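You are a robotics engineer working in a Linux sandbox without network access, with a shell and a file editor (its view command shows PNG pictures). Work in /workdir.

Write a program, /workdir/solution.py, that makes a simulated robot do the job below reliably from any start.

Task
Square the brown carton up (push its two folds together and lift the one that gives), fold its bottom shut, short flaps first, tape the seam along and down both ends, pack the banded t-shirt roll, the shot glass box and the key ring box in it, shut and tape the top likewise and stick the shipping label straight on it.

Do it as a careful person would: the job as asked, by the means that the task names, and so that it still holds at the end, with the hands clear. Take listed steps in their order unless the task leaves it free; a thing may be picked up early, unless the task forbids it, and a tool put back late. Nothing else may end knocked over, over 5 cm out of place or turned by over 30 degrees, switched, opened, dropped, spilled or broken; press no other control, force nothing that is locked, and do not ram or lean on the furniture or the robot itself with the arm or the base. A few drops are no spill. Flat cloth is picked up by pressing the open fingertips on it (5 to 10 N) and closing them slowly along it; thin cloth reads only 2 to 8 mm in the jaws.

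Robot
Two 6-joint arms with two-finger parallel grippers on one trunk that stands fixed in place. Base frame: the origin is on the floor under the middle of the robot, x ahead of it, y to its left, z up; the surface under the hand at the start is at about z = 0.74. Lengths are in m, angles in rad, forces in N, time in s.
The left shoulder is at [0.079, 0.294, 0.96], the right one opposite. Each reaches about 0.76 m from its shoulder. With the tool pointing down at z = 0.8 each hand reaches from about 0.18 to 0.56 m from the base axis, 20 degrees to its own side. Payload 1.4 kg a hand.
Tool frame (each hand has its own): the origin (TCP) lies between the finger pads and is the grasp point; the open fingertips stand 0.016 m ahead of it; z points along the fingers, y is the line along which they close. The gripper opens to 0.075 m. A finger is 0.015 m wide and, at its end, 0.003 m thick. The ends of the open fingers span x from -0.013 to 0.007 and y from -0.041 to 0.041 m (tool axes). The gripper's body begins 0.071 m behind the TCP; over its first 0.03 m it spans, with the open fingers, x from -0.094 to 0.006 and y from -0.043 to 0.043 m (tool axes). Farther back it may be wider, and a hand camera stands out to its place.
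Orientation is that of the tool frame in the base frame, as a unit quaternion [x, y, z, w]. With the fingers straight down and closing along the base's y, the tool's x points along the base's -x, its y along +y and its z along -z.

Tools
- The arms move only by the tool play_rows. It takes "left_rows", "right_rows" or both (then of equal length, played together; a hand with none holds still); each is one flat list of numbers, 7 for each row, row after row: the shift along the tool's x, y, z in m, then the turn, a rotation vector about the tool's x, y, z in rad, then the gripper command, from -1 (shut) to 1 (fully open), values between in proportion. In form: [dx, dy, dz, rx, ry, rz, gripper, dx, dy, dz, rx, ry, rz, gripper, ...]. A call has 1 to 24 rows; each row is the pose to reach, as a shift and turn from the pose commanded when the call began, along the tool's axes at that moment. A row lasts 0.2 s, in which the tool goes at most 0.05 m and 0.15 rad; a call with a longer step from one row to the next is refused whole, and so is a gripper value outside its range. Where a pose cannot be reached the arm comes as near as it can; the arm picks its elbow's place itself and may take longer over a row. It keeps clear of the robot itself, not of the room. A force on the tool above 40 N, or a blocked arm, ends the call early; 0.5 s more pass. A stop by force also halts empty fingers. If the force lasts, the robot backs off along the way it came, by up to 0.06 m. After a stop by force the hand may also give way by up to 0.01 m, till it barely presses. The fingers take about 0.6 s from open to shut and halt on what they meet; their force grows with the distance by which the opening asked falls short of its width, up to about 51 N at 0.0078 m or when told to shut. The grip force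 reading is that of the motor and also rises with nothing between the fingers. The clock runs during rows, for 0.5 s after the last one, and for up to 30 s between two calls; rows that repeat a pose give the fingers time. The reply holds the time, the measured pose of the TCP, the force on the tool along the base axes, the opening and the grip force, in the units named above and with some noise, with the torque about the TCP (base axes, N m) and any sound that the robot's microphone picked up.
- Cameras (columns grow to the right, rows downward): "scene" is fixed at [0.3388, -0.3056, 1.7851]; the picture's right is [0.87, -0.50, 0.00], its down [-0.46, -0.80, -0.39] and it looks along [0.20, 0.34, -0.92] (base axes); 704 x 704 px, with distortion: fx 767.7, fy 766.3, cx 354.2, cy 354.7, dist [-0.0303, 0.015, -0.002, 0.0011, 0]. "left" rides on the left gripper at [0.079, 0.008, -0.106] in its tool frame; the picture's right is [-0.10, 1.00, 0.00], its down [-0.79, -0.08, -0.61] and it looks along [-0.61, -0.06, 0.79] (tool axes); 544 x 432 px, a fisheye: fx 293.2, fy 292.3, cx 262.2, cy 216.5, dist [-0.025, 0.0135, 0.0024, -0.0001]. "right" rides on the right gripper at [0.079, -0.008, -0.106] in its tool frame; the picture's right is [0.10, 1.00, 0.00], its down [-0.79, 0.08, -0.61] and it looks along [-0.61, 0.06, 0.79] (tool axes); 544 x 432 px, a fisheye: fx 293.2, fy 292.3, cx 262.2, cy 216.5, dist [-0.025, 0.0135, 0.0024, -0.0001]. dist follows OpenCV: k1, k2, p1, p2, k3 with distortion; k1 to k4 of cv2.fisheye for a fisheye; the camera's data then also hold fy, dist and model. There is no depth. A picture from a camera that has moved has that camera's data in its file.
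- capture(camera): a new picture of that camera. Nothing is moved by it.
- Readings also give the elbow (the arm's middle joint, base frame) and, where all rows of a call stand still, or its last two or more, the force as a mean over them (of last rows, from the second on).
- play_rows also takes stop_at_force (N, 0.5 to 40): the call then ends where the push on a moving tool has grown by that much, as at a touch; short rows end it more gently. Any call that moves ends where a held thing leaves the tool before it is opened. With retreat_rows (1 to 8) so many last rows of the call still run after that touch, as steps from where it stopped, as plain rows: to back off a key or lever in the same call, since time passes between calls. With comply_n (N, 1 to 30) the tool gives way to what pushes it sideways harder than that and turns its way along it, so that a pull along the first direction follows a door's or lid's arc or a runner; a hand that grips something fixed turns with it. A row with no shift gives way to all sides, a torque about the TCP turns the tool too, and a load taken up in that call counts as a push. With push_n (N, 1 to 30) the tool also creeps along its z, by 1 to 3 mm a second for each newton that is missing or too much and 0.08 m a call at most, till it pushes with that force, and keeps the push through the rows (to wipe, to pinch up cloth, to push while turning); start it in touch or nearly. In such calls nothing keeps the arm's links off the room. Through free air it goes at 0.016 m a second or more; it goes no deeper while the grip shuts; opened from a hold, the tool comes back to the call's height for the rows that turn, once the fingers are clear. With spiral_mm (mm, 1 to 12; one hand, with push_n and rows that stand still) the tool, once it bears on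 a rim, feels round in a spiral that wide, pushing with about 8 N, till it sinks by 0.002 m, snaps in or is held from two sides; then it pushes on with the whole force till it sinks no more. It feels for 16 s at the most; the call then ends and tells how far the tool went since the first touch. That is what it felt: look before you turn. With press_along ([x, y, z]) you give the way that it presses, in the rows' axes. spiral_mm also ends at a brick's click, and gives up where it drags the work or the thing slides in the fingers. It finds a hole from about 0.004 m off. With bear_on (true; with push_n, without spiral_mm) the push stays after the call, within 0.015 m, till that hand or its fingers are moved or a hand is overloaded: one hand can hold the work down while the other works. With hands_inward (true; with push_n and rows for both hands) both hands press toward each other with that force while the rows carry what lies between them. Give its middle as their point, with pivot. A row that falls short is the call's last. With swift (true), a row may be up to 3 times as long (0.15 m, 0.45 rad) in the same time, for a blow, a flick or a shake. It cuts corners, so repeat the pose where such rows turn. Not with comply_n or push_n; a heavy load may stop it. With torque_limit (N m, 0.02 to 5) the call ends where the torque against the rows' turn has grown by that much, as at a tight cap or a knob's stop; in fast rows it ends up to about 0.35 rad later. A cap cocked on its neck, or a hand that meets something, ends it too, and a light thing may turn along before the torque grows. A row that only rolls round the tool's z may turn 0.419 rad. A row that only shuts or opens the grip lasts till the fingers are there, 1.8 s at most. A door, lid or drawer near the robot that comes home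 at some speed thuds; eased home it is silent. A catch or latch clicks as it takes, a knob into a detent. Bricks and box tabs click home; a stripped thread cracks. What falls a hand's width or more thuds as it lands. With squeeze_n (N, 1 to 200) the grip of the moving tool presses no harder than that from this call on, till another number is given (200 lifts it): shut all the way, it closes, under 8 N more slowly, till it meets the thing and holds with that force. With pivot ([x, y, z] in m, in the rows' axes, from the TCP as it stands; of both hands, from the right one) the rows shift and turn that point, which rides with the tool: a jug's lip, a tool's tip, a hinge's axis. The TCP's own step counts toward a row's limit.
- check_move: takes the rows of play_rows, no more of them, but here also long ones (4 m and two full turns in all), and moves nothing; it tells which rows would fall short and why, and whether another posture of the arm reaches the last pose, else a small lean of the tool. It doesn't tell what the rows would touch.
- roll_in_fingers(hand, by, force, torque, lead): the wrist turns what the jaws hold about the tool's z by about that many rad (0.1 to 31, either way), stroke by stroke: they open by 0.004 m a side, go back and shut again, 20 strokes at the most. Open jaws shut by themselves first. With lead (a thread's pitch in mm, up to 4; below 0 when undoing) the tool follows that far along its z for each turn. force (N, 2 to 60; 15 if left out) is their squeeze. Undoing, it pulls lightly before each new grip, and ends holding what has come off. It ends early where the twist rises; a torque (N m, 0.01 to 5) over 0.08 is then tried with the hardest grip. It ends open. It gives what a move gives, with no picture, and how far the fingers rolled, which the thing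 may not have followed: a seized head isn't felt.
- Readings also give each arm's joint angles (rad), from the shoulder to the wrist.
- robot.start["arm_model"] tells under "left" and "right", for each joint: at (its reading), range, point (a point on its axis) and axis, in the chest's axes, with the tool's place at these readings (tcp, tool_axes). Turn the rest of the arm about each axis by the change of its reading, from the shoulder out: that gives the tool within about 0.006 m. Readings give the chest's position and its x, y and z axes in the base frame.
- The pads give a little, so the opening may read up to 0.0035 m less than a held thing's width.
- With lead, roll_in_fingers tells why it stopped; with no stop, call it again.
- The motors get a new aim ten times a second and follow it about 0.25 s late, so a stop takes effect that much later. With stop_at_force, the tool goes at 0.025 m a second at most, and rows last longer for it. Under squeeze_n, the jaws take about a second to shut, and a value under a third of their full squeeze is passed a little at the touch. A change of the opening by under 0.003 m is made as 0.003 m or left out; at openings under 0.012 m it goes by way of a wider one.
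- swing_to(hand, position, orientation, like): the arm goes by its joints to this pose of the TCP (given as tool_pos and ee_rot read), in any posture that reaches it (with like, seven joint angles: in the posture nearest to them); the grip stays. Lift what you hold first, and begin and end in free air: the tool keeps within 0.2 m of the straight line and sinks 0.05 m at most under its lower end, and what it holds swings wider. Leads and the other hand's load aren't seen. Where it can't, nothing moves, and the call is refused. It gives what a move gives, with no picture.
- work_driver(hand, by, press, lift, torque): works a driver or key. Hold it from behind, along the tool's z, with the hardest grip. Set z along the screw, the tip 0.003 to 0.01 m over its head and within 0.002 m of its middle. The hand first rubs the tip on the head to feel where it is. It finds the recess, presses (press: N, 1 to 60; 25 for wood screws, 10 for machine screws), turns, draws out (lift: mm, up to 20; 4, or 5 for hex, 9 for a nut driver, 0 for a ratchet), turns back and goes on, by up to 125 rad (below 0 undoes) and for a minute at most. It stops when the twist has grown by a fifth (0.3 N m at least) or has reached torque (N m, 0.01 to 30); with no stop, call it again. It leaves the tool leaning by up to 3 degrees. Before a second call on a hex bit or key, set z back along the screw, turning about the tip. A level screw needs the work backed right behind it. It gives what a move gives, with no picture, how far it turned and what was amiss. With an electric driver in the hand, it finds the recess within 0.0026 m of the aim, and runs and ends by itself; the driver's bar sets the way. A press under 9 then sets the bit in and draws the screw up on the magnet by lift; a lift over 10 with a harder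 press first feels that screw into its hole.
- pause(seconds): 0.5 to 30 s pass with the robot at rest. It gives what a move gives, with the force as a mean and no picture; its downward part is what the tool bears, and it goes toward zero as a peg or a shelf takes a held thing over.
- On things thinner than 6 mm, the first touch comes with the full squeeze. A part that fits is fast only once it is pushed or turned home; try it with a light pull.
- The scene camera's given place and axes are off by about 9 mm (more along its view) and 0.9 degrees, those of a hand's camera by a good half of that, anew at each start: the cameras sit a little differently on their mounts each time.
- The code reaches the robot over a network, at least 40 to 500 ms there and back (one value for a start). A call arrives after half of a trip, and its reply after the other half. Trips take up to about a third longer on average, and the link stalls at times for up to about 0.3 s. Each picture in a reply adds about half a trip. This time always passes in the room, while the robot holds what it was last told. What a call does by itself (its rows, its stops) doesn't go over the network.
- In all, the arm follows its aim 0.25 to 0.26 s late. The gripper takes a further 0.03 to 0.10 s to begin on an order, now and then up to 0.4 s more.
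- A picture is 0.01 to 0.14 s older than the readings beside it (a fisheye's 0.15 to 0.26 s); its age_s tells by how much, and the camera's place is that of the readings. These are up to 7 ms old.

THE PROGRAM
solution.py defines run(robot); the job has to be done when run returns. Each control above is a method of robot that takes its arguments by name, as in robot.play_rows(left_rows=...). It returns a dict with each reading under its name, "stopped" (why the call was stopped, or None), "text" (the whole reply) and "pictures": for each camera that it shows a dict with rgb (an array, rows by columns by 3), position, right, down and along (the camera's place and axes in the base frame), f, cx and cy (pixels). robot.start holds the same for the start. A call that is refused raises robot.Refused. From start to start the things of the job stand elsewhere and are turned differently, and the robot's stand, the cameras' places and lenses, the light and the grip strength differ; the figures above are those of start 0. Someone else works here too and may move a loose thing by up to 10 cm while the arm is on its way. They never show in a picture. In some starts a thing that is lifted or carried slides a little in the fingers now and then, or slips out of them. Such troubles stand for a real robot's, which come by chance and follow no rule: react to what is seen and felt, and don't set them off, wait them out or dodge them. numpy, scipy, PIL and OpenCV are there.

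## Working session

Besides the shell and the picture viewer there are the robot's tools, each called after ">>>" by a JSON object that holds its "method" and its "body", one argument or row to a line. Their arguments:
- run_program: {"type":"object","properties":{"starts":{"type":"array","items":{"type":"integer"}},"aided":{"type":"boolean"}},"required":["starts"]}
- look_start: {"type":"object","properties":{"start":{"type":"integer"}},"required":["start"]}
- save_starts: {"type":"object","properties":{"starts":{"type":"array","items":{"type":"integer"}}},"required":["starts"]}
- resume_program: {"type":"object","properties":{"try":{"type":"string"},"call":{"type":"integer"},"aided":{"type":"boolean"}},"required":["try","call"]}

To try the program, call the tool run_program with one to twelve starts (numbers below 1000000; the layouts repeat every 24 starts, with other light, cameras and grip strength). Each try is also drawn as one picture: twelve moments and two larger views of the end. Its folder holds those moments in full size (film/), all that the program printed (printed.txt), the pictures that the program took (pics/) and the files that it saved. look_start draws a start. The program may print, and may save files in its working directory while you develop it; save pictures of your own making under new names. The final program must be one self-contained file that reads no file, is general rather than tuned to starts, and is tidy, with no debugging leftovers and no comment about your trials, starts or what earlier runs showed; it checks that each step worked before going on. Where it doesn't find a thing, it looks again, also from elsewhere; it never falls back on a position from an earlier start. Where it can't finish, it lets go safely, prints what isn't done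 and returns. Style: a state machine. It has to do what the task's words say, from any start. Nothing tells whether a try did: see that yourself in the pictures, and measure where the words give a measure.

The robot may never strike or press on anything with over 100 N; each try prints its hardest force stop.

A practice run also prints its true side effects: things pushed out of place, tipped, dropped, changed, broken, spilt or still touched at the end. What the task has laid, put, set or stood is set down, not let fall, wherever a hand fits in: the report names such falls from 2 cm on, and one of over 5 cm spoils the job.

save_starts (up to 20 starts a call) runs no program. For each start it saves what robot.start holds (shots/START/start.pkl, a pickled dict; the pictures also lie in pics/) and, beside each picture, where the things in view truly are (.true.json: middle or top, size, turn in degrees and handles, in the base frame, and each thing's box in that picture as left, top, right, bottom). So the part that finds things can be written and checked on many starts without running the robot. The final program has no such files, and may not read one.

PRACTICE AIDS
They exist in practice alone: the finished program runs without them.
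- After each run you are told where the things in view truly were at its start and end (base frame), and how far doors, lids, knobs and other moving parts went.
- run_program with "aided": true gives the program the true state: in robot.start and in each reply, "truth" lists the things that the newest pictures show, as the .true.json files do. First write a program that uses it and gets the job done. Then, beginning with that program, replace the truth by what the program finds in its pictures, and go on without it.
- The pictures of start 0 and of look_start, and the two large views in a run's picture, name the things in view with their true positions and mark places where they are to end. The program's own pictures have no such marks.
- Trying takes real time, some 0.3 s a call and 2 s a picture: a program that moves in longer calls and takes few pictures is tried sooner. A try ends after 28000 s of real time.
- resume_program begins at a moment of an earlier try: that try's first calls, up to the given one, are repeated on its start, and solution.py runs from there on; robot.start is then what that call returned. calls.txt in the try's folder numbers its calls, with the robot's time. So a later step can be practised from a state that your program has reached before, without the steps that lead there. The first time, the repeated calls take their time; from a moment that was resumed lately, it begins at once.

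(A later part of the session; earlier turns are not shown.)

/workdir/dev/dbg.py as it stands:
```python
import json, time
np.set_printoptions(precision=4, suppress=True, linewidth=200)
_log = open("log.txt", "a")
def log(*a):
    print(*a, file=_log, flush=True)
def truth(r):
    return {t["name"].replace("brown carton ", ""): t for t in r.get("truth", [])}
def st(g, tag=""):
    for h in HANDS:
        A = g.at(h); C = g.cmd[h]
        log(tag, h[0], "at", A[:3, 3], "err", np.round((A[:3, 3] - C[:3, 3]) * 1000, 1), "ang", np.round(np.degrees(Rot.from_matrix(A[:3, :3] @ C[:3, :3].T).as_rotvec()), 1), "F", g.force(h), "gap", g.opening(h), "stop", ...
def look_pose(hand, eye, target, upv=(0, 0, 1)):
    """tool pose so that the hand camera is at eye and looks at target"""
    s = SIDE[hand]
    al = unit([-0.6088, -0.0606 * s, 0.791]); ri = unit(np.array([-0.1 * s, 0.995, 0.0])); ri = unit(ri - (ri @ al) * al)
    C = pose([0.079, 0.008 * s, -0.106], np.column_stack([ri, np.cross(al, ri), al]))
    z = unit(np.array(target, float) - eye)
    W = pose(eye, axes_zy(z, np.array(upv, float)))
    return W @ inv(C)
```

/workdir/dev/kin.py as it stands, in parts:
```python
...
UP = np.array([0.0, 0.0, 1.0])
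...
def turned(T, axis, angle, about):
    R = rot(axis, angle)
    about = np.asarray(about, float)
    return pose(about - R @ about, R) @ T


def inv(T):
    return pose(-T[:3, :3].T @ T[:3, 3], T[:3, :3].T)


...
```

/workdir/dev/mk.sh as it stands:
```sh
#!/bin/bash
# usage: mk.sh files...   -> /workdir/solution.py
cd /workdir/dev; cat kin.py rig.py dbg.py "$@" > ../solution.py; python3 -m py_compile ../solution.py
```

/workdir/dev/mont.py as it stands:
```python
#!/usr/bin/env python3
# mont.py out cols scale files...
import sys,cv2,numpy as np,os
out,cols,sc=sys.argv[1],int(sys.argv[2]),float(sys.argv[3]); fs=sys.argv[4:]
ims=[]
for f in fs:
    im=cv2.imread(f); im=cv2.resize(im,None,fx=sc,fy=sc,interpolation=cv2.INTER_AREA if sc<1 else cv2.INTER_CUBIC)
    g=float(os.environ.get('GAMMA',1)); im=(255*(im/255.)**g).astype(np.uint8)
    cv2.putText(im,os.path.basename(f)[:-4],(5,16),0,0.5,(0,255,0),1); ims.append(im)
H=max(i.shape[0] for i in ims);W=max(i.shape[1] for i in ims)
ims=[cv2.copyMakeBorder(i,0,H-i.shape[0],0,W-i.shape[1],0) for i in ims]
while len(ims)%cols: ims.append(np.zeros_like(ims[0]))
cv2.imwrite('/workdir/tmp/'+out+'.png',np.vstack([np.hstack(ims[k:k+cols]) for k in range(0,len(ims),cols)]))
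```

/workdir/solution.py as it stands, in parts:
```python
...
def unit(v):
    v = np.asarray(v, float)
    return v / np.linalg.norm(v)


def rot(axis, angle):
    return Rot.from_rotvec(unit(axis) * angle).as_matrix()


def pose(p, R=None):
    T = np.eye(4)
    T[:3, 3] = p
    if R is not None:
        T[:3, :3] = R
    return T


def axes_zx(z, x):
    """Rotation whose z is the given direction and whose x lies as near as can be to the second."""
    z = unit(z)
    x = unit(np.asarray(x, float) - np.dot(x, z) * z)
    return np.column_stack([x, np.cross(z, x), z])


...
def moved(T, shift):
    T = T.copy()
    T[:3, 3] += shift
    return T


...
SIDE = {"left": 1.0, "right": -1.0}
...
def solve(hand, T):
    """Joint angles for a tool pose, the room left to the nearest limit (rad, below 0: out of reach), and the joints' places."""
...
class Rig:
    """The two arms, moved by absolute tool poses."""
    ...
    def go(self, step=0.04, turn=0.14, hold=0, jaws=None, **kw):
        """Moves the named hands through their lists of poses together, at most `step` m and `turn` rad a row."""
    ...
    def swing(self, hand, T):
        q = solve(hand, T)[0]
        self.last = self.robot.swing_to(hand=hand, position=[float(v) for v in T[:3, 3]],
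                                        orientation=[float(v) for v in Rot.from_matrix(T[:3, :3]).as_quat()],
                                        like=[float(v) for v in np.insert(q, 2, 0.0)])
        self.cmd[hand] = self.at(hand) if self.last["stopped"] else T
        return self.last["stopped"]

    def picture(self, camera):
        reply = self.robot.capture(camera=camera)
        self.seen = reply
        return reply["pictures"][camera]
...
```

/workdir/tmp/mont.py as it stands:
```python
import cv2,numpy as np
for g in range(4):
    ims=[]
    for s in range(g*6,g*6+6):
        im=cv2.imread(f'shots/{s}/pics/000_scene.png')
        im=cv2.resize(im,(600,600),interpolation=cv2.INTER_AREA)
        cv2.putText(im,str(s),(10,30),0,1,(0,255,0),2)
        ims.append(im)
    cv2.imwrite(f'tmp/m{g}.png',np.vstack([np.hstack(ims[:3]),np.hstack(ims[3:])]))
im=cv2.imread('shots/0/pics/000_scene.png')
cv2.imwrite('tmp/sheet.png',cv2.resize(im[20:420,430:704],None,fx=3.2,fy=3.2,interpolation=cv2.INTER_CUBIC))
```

View /workdir/tmp/a.png

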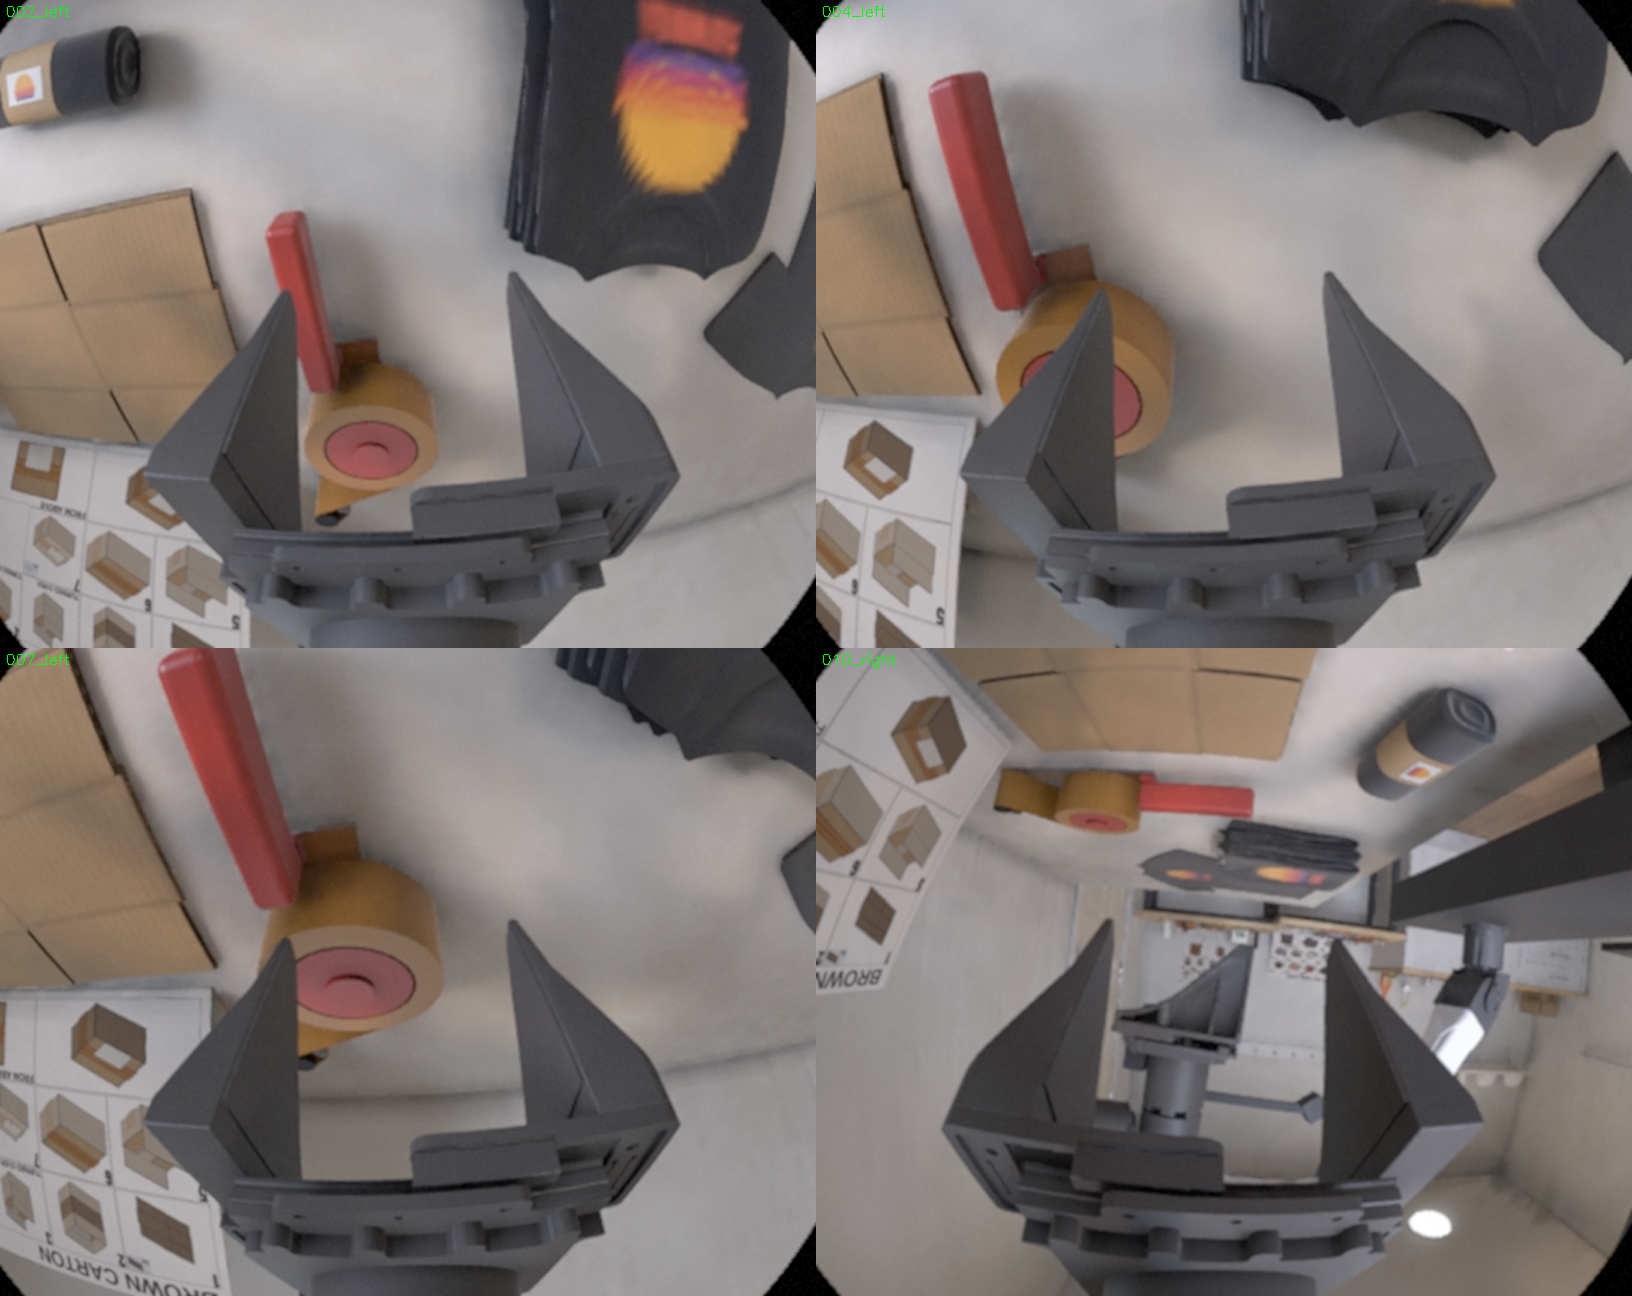

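```bash
cd /workdir; cat >> dev/dbg.py <<'E'
def view(g, hand, target, dist, d, xhint=(0, 0, -1), off=20):
    """put the hand camera at dist from target, looking along d, target in the free upper part of the picture"""
    d = unit(d)
    R = axes_zx(d, xhint)
    R = R @ rot([0, 1, 0], np.radians(off))
    eye = np.array(target) - dist * d
    return pose(eye - R @ [0.079, 0.008 * SIDE[hand], -0.106], R)
E
cat > dev/e1.py <<'E'
def run(robot):
    g = Rig(robot)
    D = axes_zx([0, 0, -1], [-1, 0, 0])
    tg = [0.66, 0.25, 0.77]
    g.go(right=pose([0.28, -0.4, 1.0], D))
    for d, dist, xh in (([0.3, 0, -1], 0.19, [-1, 0, 0]), ([1, -0.5, -1.0], 0.2, [0, 0, -1]), ([0.4, -1, -0.8], 0.2, [0, 0, -1]), ([0.8, 1, -0.9], 0.2, [0, 0, -1]), ([0.3, 0.6, -1], 0.2, [0,0,-1])):
        T = view(g, "left", tg, dist, d, xh)
        log(T[:3, 3], solve("left", T)[:2])
        if solve("left", T)[1] > 0:
            g.go(left=moved(g.cmd["left"], [-0.03, 0, 0.05]))
            g.swing("left", moved(T, [-0.02, 0, 0.04])); g.go(left=T); st(g)
            g.picture("left")
    g.go(left=[moved(g.cmd["left"], [-0.03, 0, 0.05])])
    g.swing("left", pose([0.3, 0.45, 0.95], D))
    for d, dist, xh in (([0.5, 1, -0.45], 0.2, [0, 0, -1]), ([0.7, 1, -0.4], 0.25, [0, 0, -1])):
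        T = view(g, "right", tg, dist, d, xh)
        log(T[:3, 3], solve("right", T)[:2])
        g.swing("right", pose([0.45, 0, 0.92], T[:3,:3]))
        g.go(right=T); g.picture("right"); st(g)
E
dev/mk.sh e1.py; python3 - <<'E'
exec(open('/workdir/solution.py').read().replace('open("log.txt", "a")','None'))
tg = [0.66, 0.25, 0.77]
for d, dist, xh in (([0.3, 0, -1], 0.19, [-1, 0, 0]), ([1, -0.5, -1.0], 0.2, [0, 0, -1]), ([0.4, -1, -0.8], 0.2, [0, 0, -1]), ([0.8, 1, -0.9], 0.2, [0, 0, -1]), ([0.3, 0.6, -1], 0.2, [0,0,-1])):
    T = view(0, "left", tg, dist, d, xh); print(T[:3,3], solve("left",T)[:2])
for d, dist, xh in (([0.5, 1, -0.45], 0.2, [0, 0, -1]), ([0.7, 1, -0.4], 0.25, [0, 0, -1])):
    T = view(0, "right", tg, dist, d, xh); print(T[:3,3], solve("right",T)[:2])
E
```

```text
[0.6782 0.242  0.8416] (array([0.0861, 1.392 , 0.2402, 1.5668, 1.5658, 0.086 ]), np.float64(-1.8340886884735497))
[0.6302 0.256  0.8472] (array([ 0.049 ,  1.0616,  0.7798,  0.8441,  1.3793, -0.3701]), np.float64(0.22402425301177287))
[0.6391 0.2807 0.8442] (array([-0.0564,  1.3464,  0.2402,  1.3481,  1.0219, -1.1883]), np.float64(-0.2603498564058411))
[0.6424 0.2152 0.8433] (array([0.2356, 1.3517, 0.2402, 1.2614, 2.1152, 1.0506]), np.float64(-0.19724508553620268))
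[0.663  0.2381 0.8521] (array([0.0979, 1.3378, 0.2402, 1.4756, 1.7963, 1.1951]), np.float64(-0.9668216942344103))
[0.6287 0.2054 0.8326] (array([ 0.6745,  1.4574,  0.2402,  0.6532,  1.2535, -0.2993]), np.float64(-1.0705853186743748))
[0.593  0.1682 0.8445] (array([ 0.6805,  1.4425,  0.2402,  0.5732,  1.352 , -0.1755]), np.float64(-0.24186002492123881))
```

```bash
cd /workdir; cat > dev/e1.py <<'E'
def run(robot):
    g = Rig(robot)
    D = axes_zx([0, 0, -1], [-1, 0, 0])
    g.go(right=pose([0.28, -0.3, 1.0], D))
    R = rot(UP, np.radians(4)) @ axes_zx([0.3, 0, -1], [-1, 0, 0])
    G = pose([0.485, 0.2385, 0.765], R)
    g.go(left=[moved(G, [0, 0, 0.1]), G]); st(g); g.picture("left")
    g.go(jaws={"left": 0}, hold=5); st(g); g.picture("left")
    g.go(left=moved(G, [0, 0, 0.18])); st(g); g.picture("left"); log(truth(g.seen).get("red tape gun"))
    A = turned(moved(G, [-0.12, -0.08, 0.18]), UP, np.radians(-60), G[:3,3]+[-0.12, -0.08, 0.18])
    g.go(left=A); st(g); g.picture("scene"); log(truth(g.seen).get("red tape gun"))
    tg = (A @ inv(G) @ [0.67, 0.25, 0.77, 1])[:3]; log(tg)
    for d, dist, xh in (([0.8, 0.6, -0.1], 0.2, [0, 0, -1]), ([0.1, 1, -0.1], 0.2, [0, 0, -1]), ([0.5, 0.4, -1], 0.2, [-1, 0, 0]), ([0.8, 0.6, 0.5], 0.2, [0, 0, -1])):
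        T = view(g, "right", tg, dist, d, xh)
        log(T[:3, 3], solve("right", T)[:2])
        if solve("right", T)[1] < 0: continue
        g.swing("right", T @ pose([0,0,-0.04])); g.go(right=T); g.picture("right"); st(g); log(truth(g.seen).get("red tape gun"))
        g.go(right=T @ pose([0,0,-0.04]))
E
dev/mk.sh e1.py
```

```text
(no output)
```

>>> {"method": "run_program", "body": {
  "starts": [7],
  "aided": true
}}

```text
start 7: the program ran to its end; ended at 19 s after 17 calls; force stops 0; side effects: tape gun is still touched; picture: runs/005_start7/film.png
truly, at the start (base frame, m): banded t-shirt roll middle [0.28, 0.068, 0.76], turned 82.0 degrees; brown carton inside top [0.467, 0.06, 0.818], turned -90.0 degrees; shot glass box middle [0.346, -0.31, 0.762], turned -91.0 degrees; key ring box middle [0.303, -0.128, 0.753], turned -100.0 degrees; shipping label middle [0.492, -0.28, 0.815], turned -103.0 degrees; brown carton left bottom flap middle [0.426, 0.09, 0.748], turned to 0.0 degrees (shut 90.0, open 0.0); brown carton front bottom flap middle [0.422, 0.06, 0.742], turned to 0.0 degrees (shut 90.0, open 0.0); brown carton back bottom flap middle [0.422, -0.09, 0.751], turned to 0.0 degrees (shut 90.0, open 0.0); brown carton left wall middle [0.511, 0.09, 0.748], turned to 2.0 degrees (shut 90.0, open 0.0); label feeder middle [0.517, -0.286, 0.777], turned -103.0 degrees; brown carton back wall middle [0.511, -0.09, 0.751], turned to 178.0 degrees (shut 90.0, open 0.0); silicone wrap middle [0.422, -0.415, 0.772], turned -90.0 degrees; red tape gun middle [0.557, 0.26, 0.769], turned 4.0 degrees; brown carton left top flap middle [0.596, 0.089, 0.748], turned to 0.0 degrees (shut 90.0, open 0.0); folded printed t-shirt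 middle [0.338, 0.466, 0.792], turned -90.0 degrees; brown carton front top flap middle [0.6, 0.059, 0.742], turned to 0.0 degrees (shut 90.0, open 0.0)
truly, at the end (base frame, m): brown carton middle [0.511, 0.06, 0.742], turned -90.0 degrees; banded t-shirt roll middle [0.28, 0.068, 0.76], turned 82.0 degrees; brown carton inside top [0.467, 0.06, 0.818], turned -90.0 degrees; shot glass box middle [0.346, -0.31, 0.762], turned -91.0 degrees; key ring box middle [0.303, -0.128, 0.753], turned -100.0 degrees; shipping label middle [0.492, -0.28, 0.815], turned -103.0 degrees; red tape gun middle [0.411, 0.127, 0.925], turned -52.0 degrees; brown carton left bottom flap middle [0.426, 0.09, 0.748], turned to 0.0 degrees (shut 90.0, open 0.0); brown carton front bottom flap middle [0.422, 0.06, 0.742], turned to 0.0 degrees (shut 90.0, open 0.0); brown carton left wall middle [0.511, 0.09, 0.748], turned to 2.0 degrees (shut 90.0, open 0.0); brown carton back bottom flap middle [0.422, -0.09, 0.751], turned to 0.0 degrees (shut 90.0, open 0.0); brown carton back wall middle [0.511, -0.09, 0.751], turned to 178.0 degrees (shut 90.0, open 0.0); brown carton back top flap middle [0.6, -0.091, 0.751], turned to 0.0 degrees (shut 90.0, open 0.0); label feeder middle [0.517, -0.286, 0.777], turned -103.0 degrees; brown carton left top flap middle [0.596, 0.089, 0.748], turned to 0.0 degrees (shut 90.0, open 0.0); folded printed t-shirt middle [0.338, 0.466, 0.792], turned -90.0 degrees
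truly, parts that move: brown carton left bottom flap turns from 90 (shut) to 0 (open) degrees: 0 at the start, 0 to 0 on the way, 0 at the end; brown carton front bottom flap turns from 90 (shut) to 0 (open) degrees: 0 at the start, 0 to 0 on the way, 0 at the end; brown carton back bottom flap turns from 90 (shut) to 0 (open) degrees: 0 at the start, 0 to 0 on the way, 0 at the end; brown carton left wall turns from 90 (shut) to 0 (open) degrees: 2 at the start, 2 to 2 on the way, 2 at the end; brown carton back wall turns from 90 (shut) to 0 (open) degrees: 178 at the start, 178 to 178 on the way, 178 at the end; brown carton left top flap turns from 90 (shut) to 0 (open) degrees: 0 at the start, 0 to 0 on the way, 0 at the end; brown carton front top flap turns from 90 (shut) to 0 (open) degrees: 0 at the start, 0 to 0 on the way, 0 at the end; brown carton back top flap turns from 90 (shut) to 0 (open) degrees: 0 at the start, 0 to 0 on the way, 0 at the end
```

```bash
cd /workdir; cat > dev/last <<'E'
#!/bin/bash
ls -d /workdir/runs/*/ | sort -V | tail -n ${1:-1} | head -1
E
chmod +x dev/last; R=$(dev/last); cut -c1-250 $R/log.txt; cat $R/printed.txt; ls $R/pics/*.png; GAMMA=0.7 dev/mont.py a 2 1.4 $(ls $R/pics/*right.png | tail -n +2)
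```

```text
 l at [0.4875 0.2358 0.769 ] err [ 2.5 -2.7  4. ] ang [-0.4 -0.2  0.1] F [ 1.4 -1.   2.1] gap 0.0749 stop None
 r at [ 0.2802 -0.3007  1.0007] err [ 0.2 -0.7  0.7] ang [-0.2  0.3 -0.2] F [ 1.7 -0.4 -0.1] gap 0.0749 stop None
 l at [0.4877 0.2353 0.768 ] err [ 2.7 -3.2  3. ] ang [-0.5 -0.4 -0. ] F [ 1.5 -0.5  1.3] gap 0.0218 stop None
 r at [ 0.2802 -0.3007  1.0007] err [ 0.2 -0.7  0.7] ang [-0.2  0.3 -0.2] F [1.4 0.5 1.3] gap 0.0749 stop None
 l at [0.4728 0.2379 0.9262] err [-12.2  -0.6 -18.8] ang [-0.   4.8 -0.2] F [-9.7  0.7 -7.1] gap 0.0218 stop None
 r at [ 0.2801 -0.3008  1.0007] err [ 0.1 -0.8  0.7] ang [-0.2  0.3 -0.2] F [ 1.3 -0.3  1.8] gap 0.0749 stop None
{'name': 'red tape gun', 'centre': [0.541, 0.264, 0.921], 'size': [0.307, 0.125, 0.058], 'yaw': 6.0, 'tilt': 6, 'foot_top_z': [0.876, 0.965], 'handles': [[0.451, 0.237, 0.929]]}
 l at [0.3537 0.1659 0.9325] err [-11.3   7.4 -12.5] ang [2.4 3.8 0.8] F [ 5.1 -2.3 -3.1] gap 0.0218 stop None
 r at [ 0.2801 -0.3007  1.0007] err [ 0.1 -0.7  0.7] ang [-0.2  0.3 -0.2] F [0.6 0.  1.4] gap 0.0749 stop None
{'name': 'red tape gun', 'centre': [0.411, 0.127, 0.926], 'size': [0.307, 0.125, 0.058], 'yaw': -52.0, 'tilt': 7, 'foot_top_z': [0.878, 0.973], 'handles': [[0.341, 0.191, 0.936]]}
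[0.4675 0.004  0.95  ]
[ 0.4073 -0.0311  0.9951] (array([ 0.6654, -0.06  ,  2.2127, -0.1331,  1.5905,  0.0095]), np.float64(0.8412618734893886))
 l at [0.3537 0.166  0.9323] err [-11.3   7.5 -12.7] ang [2.4 3.8 0.9] F [ 2.5 -1.  -2.9] gap 0.0218 stop None
 r at [ 0.4038 -0.0327  0.9939] err [-3.5 -1.6 -1.2] ang [-0.3  0.5 -0.1] F [-4.6 -3.7 -1.8] gap 0.0749 stop None
{'name': 'red tape gun', 'centre': [0.411, 0.127, 0.926], 'size': [0.307, 0.125, 0.058], 'yaw': -52.0, 'tilt': 7, 'foot_top_z': [0.878, 0.973], 'handles': [[0.341, 0.191, 0.936]]}
[ 0.4526 -0.0641  0.9951] (array([ 0.2717,  0.3132,  1.6784,  0.5035,  0.574 , -0.8387]), np.float64(0.5389550548743076))
 l at [0.3537 0.1665 0.9325] err [-11.3   8.  -12.5] ang [2.4 3.8 0.9] F [ 4.2 -1.4 -3.1] gap 0.0218 stop None
 r at [ 0.4521 -0.063   0.9994] err [-0.5  1.1  4.3] ang [-0.1 -0.3  0.2] F [-2.  -1.6 -0.4] gap 0.0749 stop None
{'name': 'red tape gun', 'centre': [0.411, 0.127, 0.926], 'size': [0.307, 0.125, 0.058], 'yaw': -52.0, 'tilt': 7, 'foot_top_z': [0.878, 0.973], 'handles': [[0.34, 0.191, 0.936]]}
[ 0.471  -0.0192  1.0296] (array([0.4592, 0.988 , 0.2402, 1.659 , 1.2726, 0.5141]), np.float64(-0.3149195985194013))
[ 0.3966 -0.0391  0.9512] (array([ 0.6699,  0.3423,  2.7438, -1.6299,  1.597 , -0.003 ]), np.float64(-0.09389628106459069))
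/workdir/runs/005_start7//pics/000_left.png
/workdir/runs/005_start7//pics/000_right.png
/workdir/runs/005_start7//pics/000_scene.png
/workdir/runs/005_start7//pics/003_left.png
/workdir/runs/005_start7//pics/006_left.png
/workdir/runs/005_start7//pics/008_left.png
/workdir/runs/005_start7//pics/010_scene.png
/workdir/runs/005_start7//pics/013_right.png
/workdir/runs/005_start7//pics/018_right.png
```

View /workdir/tmp/a.png

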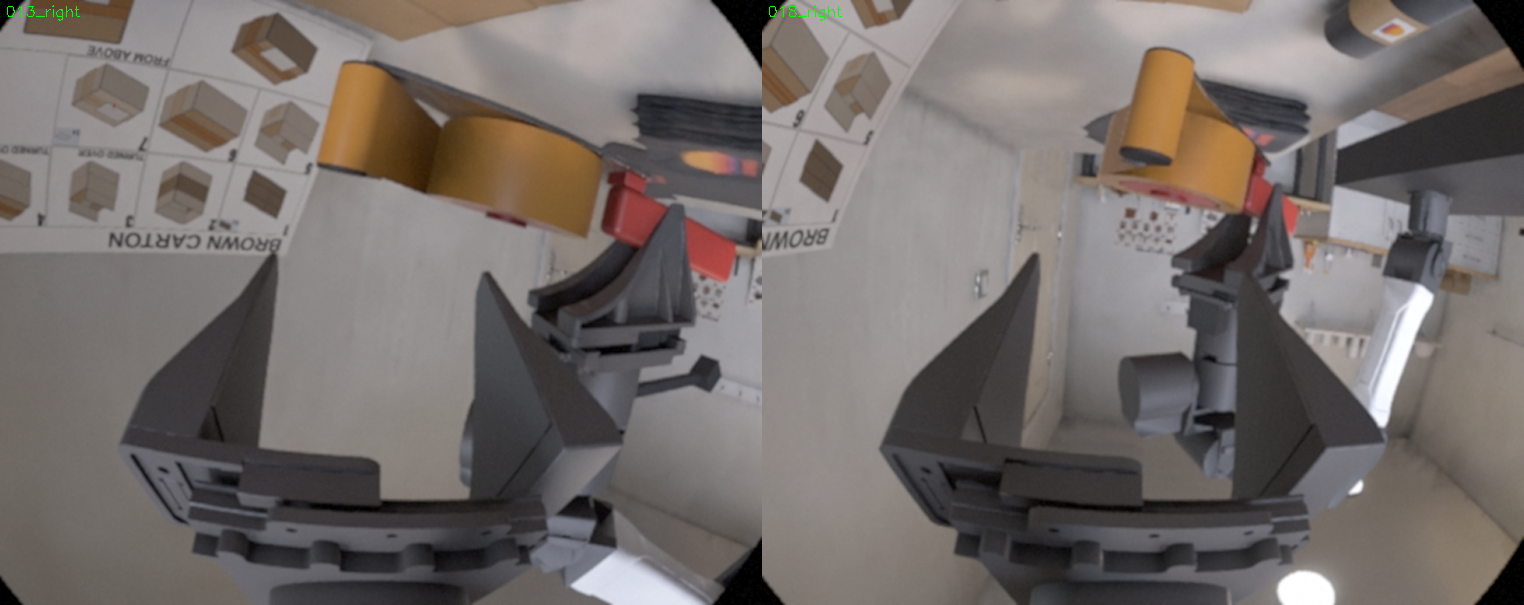

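```bash
cd /workdir; cat > dev/cam.py <<'E'
import cv2


class Cam:
    """A picture with its camera's place and lens."""

    def __init__(self, pic):
        self.rgb = np.ascontiguousarray(pic["rgb"]).astype(np.uint8) if "rgb" in pic else None
        U, _, Vt = np.linalg.svd(np.column_stack([pic["right"], pic["down"], pic["along"]]).astype(float))
        self.T = pose(pic["position"], U @ Vt)
        self.f = np.array([pic["f"], pic.get("fy", pic["f"])], float)
        self.c = np.array([pic["cx"], pic["cy"]], float)
        self.k = np.array(list(pic.get("dist", [])) + [0.0] * 5, float)[:5]
        self.fisheye = pic.get("model") == "fisheye"

    def project(self, pts):
        p = (np.asarray(pts, float) - self.T[:3, 3]) @ self.T[:3, :3]
        k = self.k
        if self.fisheye:
            r = np.maximum(np.hypot(p[..., 0], p[..., 1]), 1e-9)
            t = np.arctan2(r, p[..., 2])
            t2 = t * t
            d = p[..., :2] * (t * (1 + t2 * (k[0] + t2 * (k[1] + t2 * (k[2] + t2 * k[3])))) / r)[..., None]
        else:
            depth = np.maximum(p[..., 2], 1e-3)
            x, y = np.clip(p[..., 0] / depth, -1.5, 1.5), np.clip(p[..., 1] / depth, -1.5, 1.5)
            r2 = x * x + y * y
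            radial = 1 + r2 * (k[0] + r2 * (k[1] + r2 * k[4]))
            d = np.stack([x * radial + 2 * k[2] * x * y + k[3] * (r2 + 2 * x * x),
                          y * radial + k[2] * (r2 + 2 * y * y) + 2 * k[3] * x * y], -1)
        return d * self.f + self.c

    def rays(self, px):
        px = np.asarray(px, float)
        K = np.array([[self.f[0], 0, self.c[0]], [0, self.f[1], self.c[1]], [0, 0, 1]])
        flat = px.reshape(-1, 1, 2)
        n = cv2.fisheye.undistortPoints(flat, K, self.k[:4]) if self.fisheye else cv2.undistortPoints(flat, K, self.k)
        d = np.column_stack([n.reshape(-1, 2), np.ones(len(flat))]) @ self.T[:3, :3].T
        return (d / np.linalg.norm(d, axis=1, keepdims=True)).reshape(px.shape[:-1] + (3,))

    def on_level(self, px, z):
        d = self.rays(px)
        return self.T[:3, 3] + d * ((z - self.T[2, 3]) / d[..., 2])[..., None]

    def sample(self, pts, image=None):
        uv = self.project(pts).astype(np.float32)
        return cv2.remap(self.rgb if image is None else image, uv[..., 0], uv[..., 1], cv2.INTER_LINEAR)
E
cat > dev/off.py <<'E'
import sys,json,pickle,os
for _f in ('kin','cam'): exec(open(f'/workdir/dev/{_f}.py').read())
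np.set_printoptions(precision=4, suppress=True, linewidth=200)
def loadcam(p):
    p=p.replace('.png',''); d=json.load(open(p+'.json')); d['rgb']=cv2.imread(p+'.png')[...,::-1]; return Cam(d)
def save(n,im,g=1): cv2.imwrite(f'/workdir/tmp/{n}.png',(255*(im[...,::-1]/255.)**g).astype(np.uint8))
def ortho(c,x0,x1,y0,y1,z,res):
    X,Y=np.meshgrid(np.arange(x1,x0,-res),np.arange(y1,y0,-res),indexing='ij')
    return c.sample(np.stack([X,Y,np.full_like(X,z)],-1))
E
python3 - <<'E'
exec(open('/workdir/dev/off.py').read())
a=cv2.imread('/workdir/runs/005_start7/pics/010_scene.png'); 
ims=[]
for s,(x,y) in ((0,(250,70)),(3,(20,90)),(15,(0,380)),(17,(50,110))):
    im=cv2.imread(f'/workdir/shots/{s}/pics/000_scene.png')[y:y+220,x:x+220]
    ims.append(cv2.resize(im,None,fx=3,fy=3,interpolation=cv2.INTER_CUBIC))
im=cv2.imread('/workdir/runs/005_start7/pics/013_right.png')[10:230,220:440]; ims.append(cv2.resize(im,None,fx=3,fy=3,interpolation=cv2.INTER_CUBIC))
im=cv2.imread('/workdir/runs/005_start7/pics/006_left.png')[100:320,160:380]; ims.append(cv2.resize(im,None,fx=3,fy=3,interpolation=cv2.INTER_CUBIC))
save('a',np.vstack([np.hstack(ims[:3]),np.hstack(ims[3:])])[...,::-1],0.6)
E
```

```text
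(no output)
```

View /workdir/tmp/a.png

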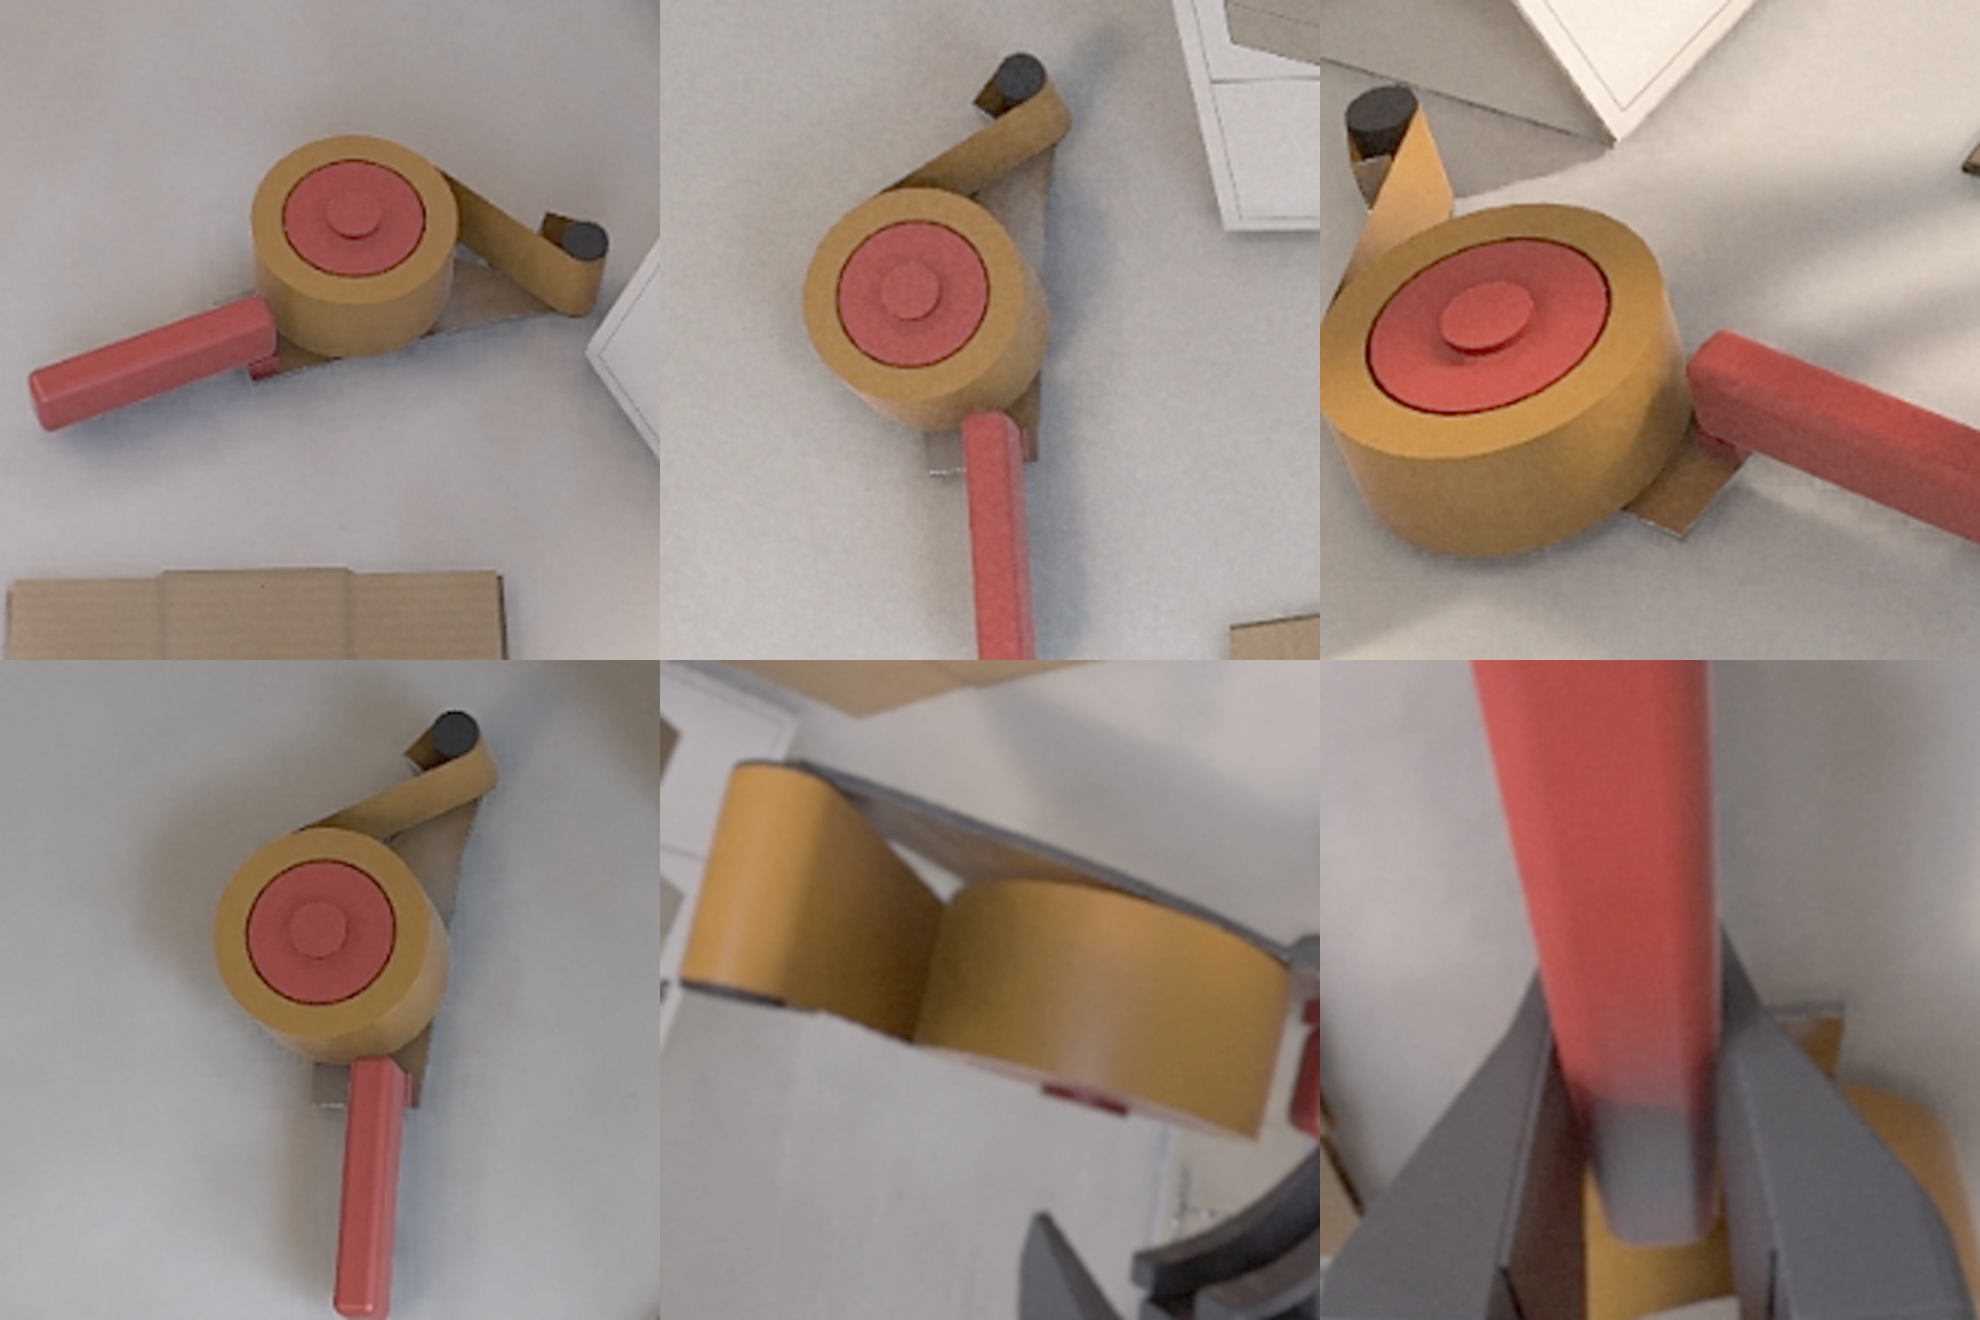

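```bash
cd /workdir; cat >> dev/dbg.py <<'E'
def tr(g, tag="", cam="scene"):
    g.picture(cam)
    T = truth(g.seen)
    s = " ".join("%s=%.0f" % (n.replace(" flap", "").replace("bottom", "B").replace("top", "T").replace(" ", ""), t["now"]) for n, t in sorted(T.items()) if "now" in t)
    c = T.get("brown carton"); i = T.get("inside")
    log(tag, "t=%.0f" % g.last["time"], s, "| front", c and (c["centre"], c["yaw"], c["tilt"]), "| in", i and (i["top"], i["yaw"]))
    return T
E
cat > dev/e2.py <<'E'
def tip(p, R):
    return pose(np.array(p) - R @ [0, 0, 0.016], R)
def run(robot):
    g = Rig(robot)
    X = 0.47; yl = 0.207; yh = -0.004; W = 0.146
    RL = axes_zx([0.2, -0.15, -1], [0, -1, 0]); RR = axes_zx([0.2, 0.45, -1], [0, 1, 0])
    L = tip([X, yl + 0.025, 0.741], RL); R = tip([X, yh - W - 0.025, 0.741], RR)
    log(solve("left", L)[:2], solve("right", R)[:2])
    g.go(left=[moved(L, [0, 0, 0.12]), moved(L, [0, 0, 0.02])], right=[moved(R, [0, 0, 0.12]), moved(R, [0, 0, 0.02])]); st(g)
    g.go(left=L, right=R, step=0.01); st(g); g.picture("left"); g.picture("right")
    L = moved(L, [0, -0.022, 0]); R = moved(R, [0, 0.035, 0])
    g.go(left=L, right=R, step=0.005); st(g); tr(g, "push")
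    def arc(a, r=W - 0.012):
        a = np.radians(a)
        return tip([X, yh - r * np.cos(a) - 0.008 * np.sin(a), 0.741 + r * np.sin(a)], RR)
    g.go(right=[arc(a) for a in range(2, 21, 2)], step=0.01); st(g); tr(g, "20")
    RL2 = axes_zx([0.2, -0.7, -1], [0, -1, 0])
    g.go(right=[arc(a, W - 0.012 - 0.0005 * (a - 20)) for a in range(25, 61, 5)], left=[tip([X, yl + 0.004, 0.744], RL2)]); st(g); tr(g, "60")
    g.go(right=[arc(a, 0.114) for a in range(65, 96, 5)]); st(g); tr(g, "95")
    g.go(right=[arc(a, 0.114) for a in range(90, 29, -10)]); st(g); tr(g, "back 30")
    g.last = robot.pause(seconds=5); tr(g, "wait")
E
dev/mk.sh e2.py
```

```text
(no output)
```

>>> {"method": "run_program", "body": {
  "starts": [20],
  "aided": true
}}

```text
start 20: the program ran to its end; ended at 22 s after 16 calls; force stops 1, the hardest at 40 N; side effects: none; picture: runs/006_start20/film.png
truly, at the start (base frame, m): banded t-shirt roll middle [0.249, 0.261, 0.76], turned -138.0 degrees; brown carton inside top [0.456, 0.095, 0.818], turned -91.0 degrees; shot glass box middle [0.407, -0.25, 0.762], turned -49.0 degrees; key ring box middle [0.284, -0.082, 0.753], turned -60.0 degrees; shipping label middle [0.61, -0.245, 0.815], turned -63.0 degrees; brown carton back bottom flap middle [0.41, -0.054, 0.751], turned to 0.0 degrees (shut 90.0, open 0.0); brown carton left bottom flap middle [0.416, 0.126, 0.748], turned to 0.0 degrees (shut 90.0, open 0.0); brown carton front bottom flap middle [0.412, 0.096, 0.742], turned to 0.0 degrees (shut 90.0, open 0.0); brown carton back wall middle [0.499, -0.055, 0.751], turned to 178.0 degrees (shut 90.0, open 0.0); brown carton left wall middle [0.501, 0.125, 0.748], turned to 2.0 degrees (shut 90.0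, open 0.0); brown carton back top flap middle [0.588, -0.056, 0.751], turned to 0.0 degrees (shut 90.0, open 0.0); silicone wrap middle [0.422, -0.365, 0.772], turned -90.0 degrees; brown carton left top flap middle [0.586, 0.124, 0.748], turned to 0.0 degrees (shut 90.0, open 0.0); brown carton front top flap middle [0.589, 0.094, 0.742], turned to 0.0 degrees (shut 90.0, open 0.0); silicone wrap middle [0.505, -0.365, 0.772], turned -90.0 degrees; label feeder middle [0.633, -0.234, 0.777], turned -63.0 degrees
truly, at the end (base frame, m): brown carton middle [0.5, 0.095, 0.742], turned -91.0 degrees; banded t-shirt roll middle [0.249, 0.261, 0.76], turned -138.0 degrees; brown carton inside top [0.456, 0.095, 0.818], turned -91.0 degrees; shot glass box middle [0.411, -0.224, 0.762], turned -47.0 degrees; key ring box middle [0.284, -0.082, 0.753], turned -60.0 degrees; shipping label middle [0.61, -0.245, 0.815], turned -63.0 degrees; brown carton back wall middle [0.499, -0.055, 0.751], turned to 178.0 degrees (shut 90.0, open 0.0); brown carton back bottom flap middle [0.41, -0.054, 0.751], turned to 0.0 degrees (shut 90.0, open 0.0); brown carton left wall middle [0.501, 0.125, 0.748], turned to 2.0 degrees (shut 90.0, open 0.0); brown carton left bottom flap middle [0.416, 0.126, 0.748], turned to 0.0 degrees (shut 90.0, open 0.0); brown carton front bottom flap middle [0.412, 0.096, 0.742], turned to 0.0 degrees (shut 90.0, open 0.0); brown carton back top flap middle [0.588, -0.056, 0.751], turned to 0.0 degrees (shut 90.0, open 0.0); brown carton left top flap middle [0.586, 0.124, 0.748], turned to 0.0 degrees (shut 90.0, open 0.0); brown carton front top flap middle [0.589, 0.094, 0.742], turned to 0.0 degrees (shut 90.0, open 0.0); red tape gun middle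 [0.63, 0.292, 0.769], turned -5.0 degrees; label feeder middle [0.633, -0.234, 0.777], turned -63.0 degrees
truly, parts that move: brown carton back bottom flap turns from 90 (shut) to 0 (open) degrees: 0 at the start, 0 to 0 on the way, 0 at the end; brown carton left bottom flap turns from 90 (shut) to 0 (open) degrees: 0 at the start, 0 to 0 on the way, 0 at the end; brown carton front bottom flap turns from 90 (shut) to 0 (open) degrees: 0 at the start, 0 to 0 on the way, 0 at the end; brown carton back wall turns from 90 (shut) to 0 (open) degrees: 178 at the start, 178 to 178 on the way, 178 at the end; brown carton left wall turns from 90 (shut) to 0 (open) degrees: 2 at the start, 2 to 2 on the way, 2 at the end; brown carton back top flap turns from 90 (shut) to 0 (open) degrees: 0 at the start, 0 to 0 on the way, 0 at the end; brown carton left top flap turns from 90 (shut) to 0 (open) degrees: 0 at the start, 0 to 0 on the way, 0 at the end; brown carton front top flap turns from 90 (shut) to 0 (open) degrees: 0 at the start, 0 to 0 on the way, 0 at the end
```

```bash
cd /workdir; R=$(dev/last); cut -c1-250 $R/log.txt; cat $R/printed.txt; cat $R/calls.txt | tr '\n' ';';  GAMMA=0.7 dev/mont.py a 3 0.8 $(ls $R/pics/*scene.png | tail -n +2)
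```

```text
(array([-0.0055,  0.6797,  1.9326,  0.3327,  1.4237,  1.5654]), np.float64(0.4936367352761073)) (array([0.0293, 0.7597, 1.9158, 0.2561, 1.1612, 1.6021]), np.float64(0.456909854795128))
 l at [0.4678 0.2332 0.7797] err [ 0.9 -1.1  3.2] ang [ 0.1 -0.3 -0. ] F [-1.2  1.1  1. ] gap 0.0749 stop None
 r at [ 0.4718 -0.179   0.7884] err [ 4.7  2.5 13. ] ang [ 0.6 -1.  -0.1] F [ 2.1 -1.   4.8] gap 0.0749 stop None
 l at [0.4673 0.2332 0.766 ] err [ 0.4 -1.1  9.5] ang [ 0.1 -0.3 -0. ] F [-4.3  1.4  5.4] gap 0.0749 stop None
 r at [ 0.4714 -0.1803  0.7871] err [ 4.3  1.2 31.7] ang [ 1.9 -0.7 -0.5] F [-4.3 -2.1 19.2] gap 0.0749 stop None
 l at [0.4673 0.2298 0.765 ] err [ 0.4 17.5  8.5] ang [2.6 0.3 0.6] F [-2.8  6.8 10.9] gap 0.0749 stop None
 r at [ 0.4819 -0.1584  0.7854] err [ 14.8 -11.9  30. ] ang [-0.3 -2.5 -1.7] F [-2.  -6.5 17.5] gap 0.0749 stop None
push t=7 backB=0 backT=0 backwall=178 frontB=0 frontT=0 leftB=0 leftT=0 leftwall=2 | front ([0.5, 0.095, 0.742], -91.0, 0) | in ([0.456, 0.095, 0.818], -91.0)
 l at [0.4671 0.2298 0.7651] err [ 0.2 17.5  8.6] ang [2.7 0.3 0.5] F [-1.4  6.6  9.1] gap 0.0749 stop None
 r at [ 0.4663 -0.1413  0.7983] err [-0.8 -2.2 -2.9] ang [-0.4  0.2 -0.1] F [ 0.9  0.8 -1.3] gap 0.0749 stop None
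20 t=10 backB=0 backT=0 backwall=178 frontB=0 frontT=0 leftB=0 leftT=0 leftwall=2 | front ([0.5, 0.095, 0.742], -91.0, 0) | in ([0.456, 0.095, 0.818], -91.0)
 l at [0.4685 0.2328 0.7696] err [0. 0. 0.] ang [0. 0. 0.] F [ 1.4  1.3 -1.4] gap 0.0749 stop stopped in row 4 (left hand): the force on the tool passed its limit at 40 N (the readings are from after the stop); the commanded pose is now the measured 
 r at [ 0.4663 -0.1367  0.8056] err [0. 0. 0.] ang [0. 0. 0.] F [-0.1  0.1  0.5] gap 0.0749 stop stopped in row 4 (left hand): the force on the tool passed its limit at 40 N (the readings are from after the stop); the commanded pose is now the measur
60 t=11 backB=0 backT=0 backwall=178 frontB=0 frontT=0 leftB=0 leftT=0 leftwall=2 | front ([0.5, 0.095, 0.742], -91.0, 0) | in ([0.456, 0.095, 0.818], -91.0)
 l at [0.4685 0.2326 0.7694] err [ 0.  -0.2 -0.2] ang [0. 0. 0.] F [-0.9  1.4  0.8] gap 0.0749 stop None
 r at [ 0.4663 -0.0099  0.8723] err [-0.8 -1.4  3.4] ang [ 0.1 -0.3  0.1] F [ 4.1  0.6 -0.6] gap 0.0749 stop None
95 t=14 backB=0 backT=0 backwall=178 frontB=0 frontT=0 leftB=0 leftT=0 leftwall=2 | front ([0.5, 0.095, 0.742], -91.0, 0) | in ([0.456, 0.095, 0.818], -91.0)
 l at [0.4685 0.2326 0.7694] err [ 0.  -0.2 -0.2] ang [0. 0. 0.] F [-0.5 -0.3  0.4] gap 0.0749 stop None
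 r at [ 0.4659 -0.1128  0.8145] err [-1.2  0.4  2.1] ang [-0.3 -0.2 -0.1] F [1.  0.9 1.3] gap 0.0749 stop None
back 30 t=16 backB=0 backT=0 backwall=178 frontB=0 frontT=0 leftB=0 leftT=0 leftwall=2 | front ([0.5, 0.095, 0.742], -91.0, 0) | in ([0.456, 0.095, 0.818], -91.0)
wait t=22 backB=0 backT=0 backwall=178 frontB=0 frontT=0 leftB=0 leftT=0 leftwall=2 | front ([0.5, 0.095, 0.742], -91.0, 0) | in ([0.456, 0.095, 0.818], -91.0)
1 3.6 s play_rows;2 4.7 s play_rows;3 4.8 s capture;4 5.0 s capture;5 7.1 s play_rows;6 7.2 s capture;7 9.9 s play_rows;8 10.0 s capture;9 11.4 s play_rows;10 11.6 s capture;11 14.1 s play_rows;12 14.2 s capture;13 16.3 s play_rows;14 16.4 s capture;15 22.1 s pause;16 22.2 s capture;
```

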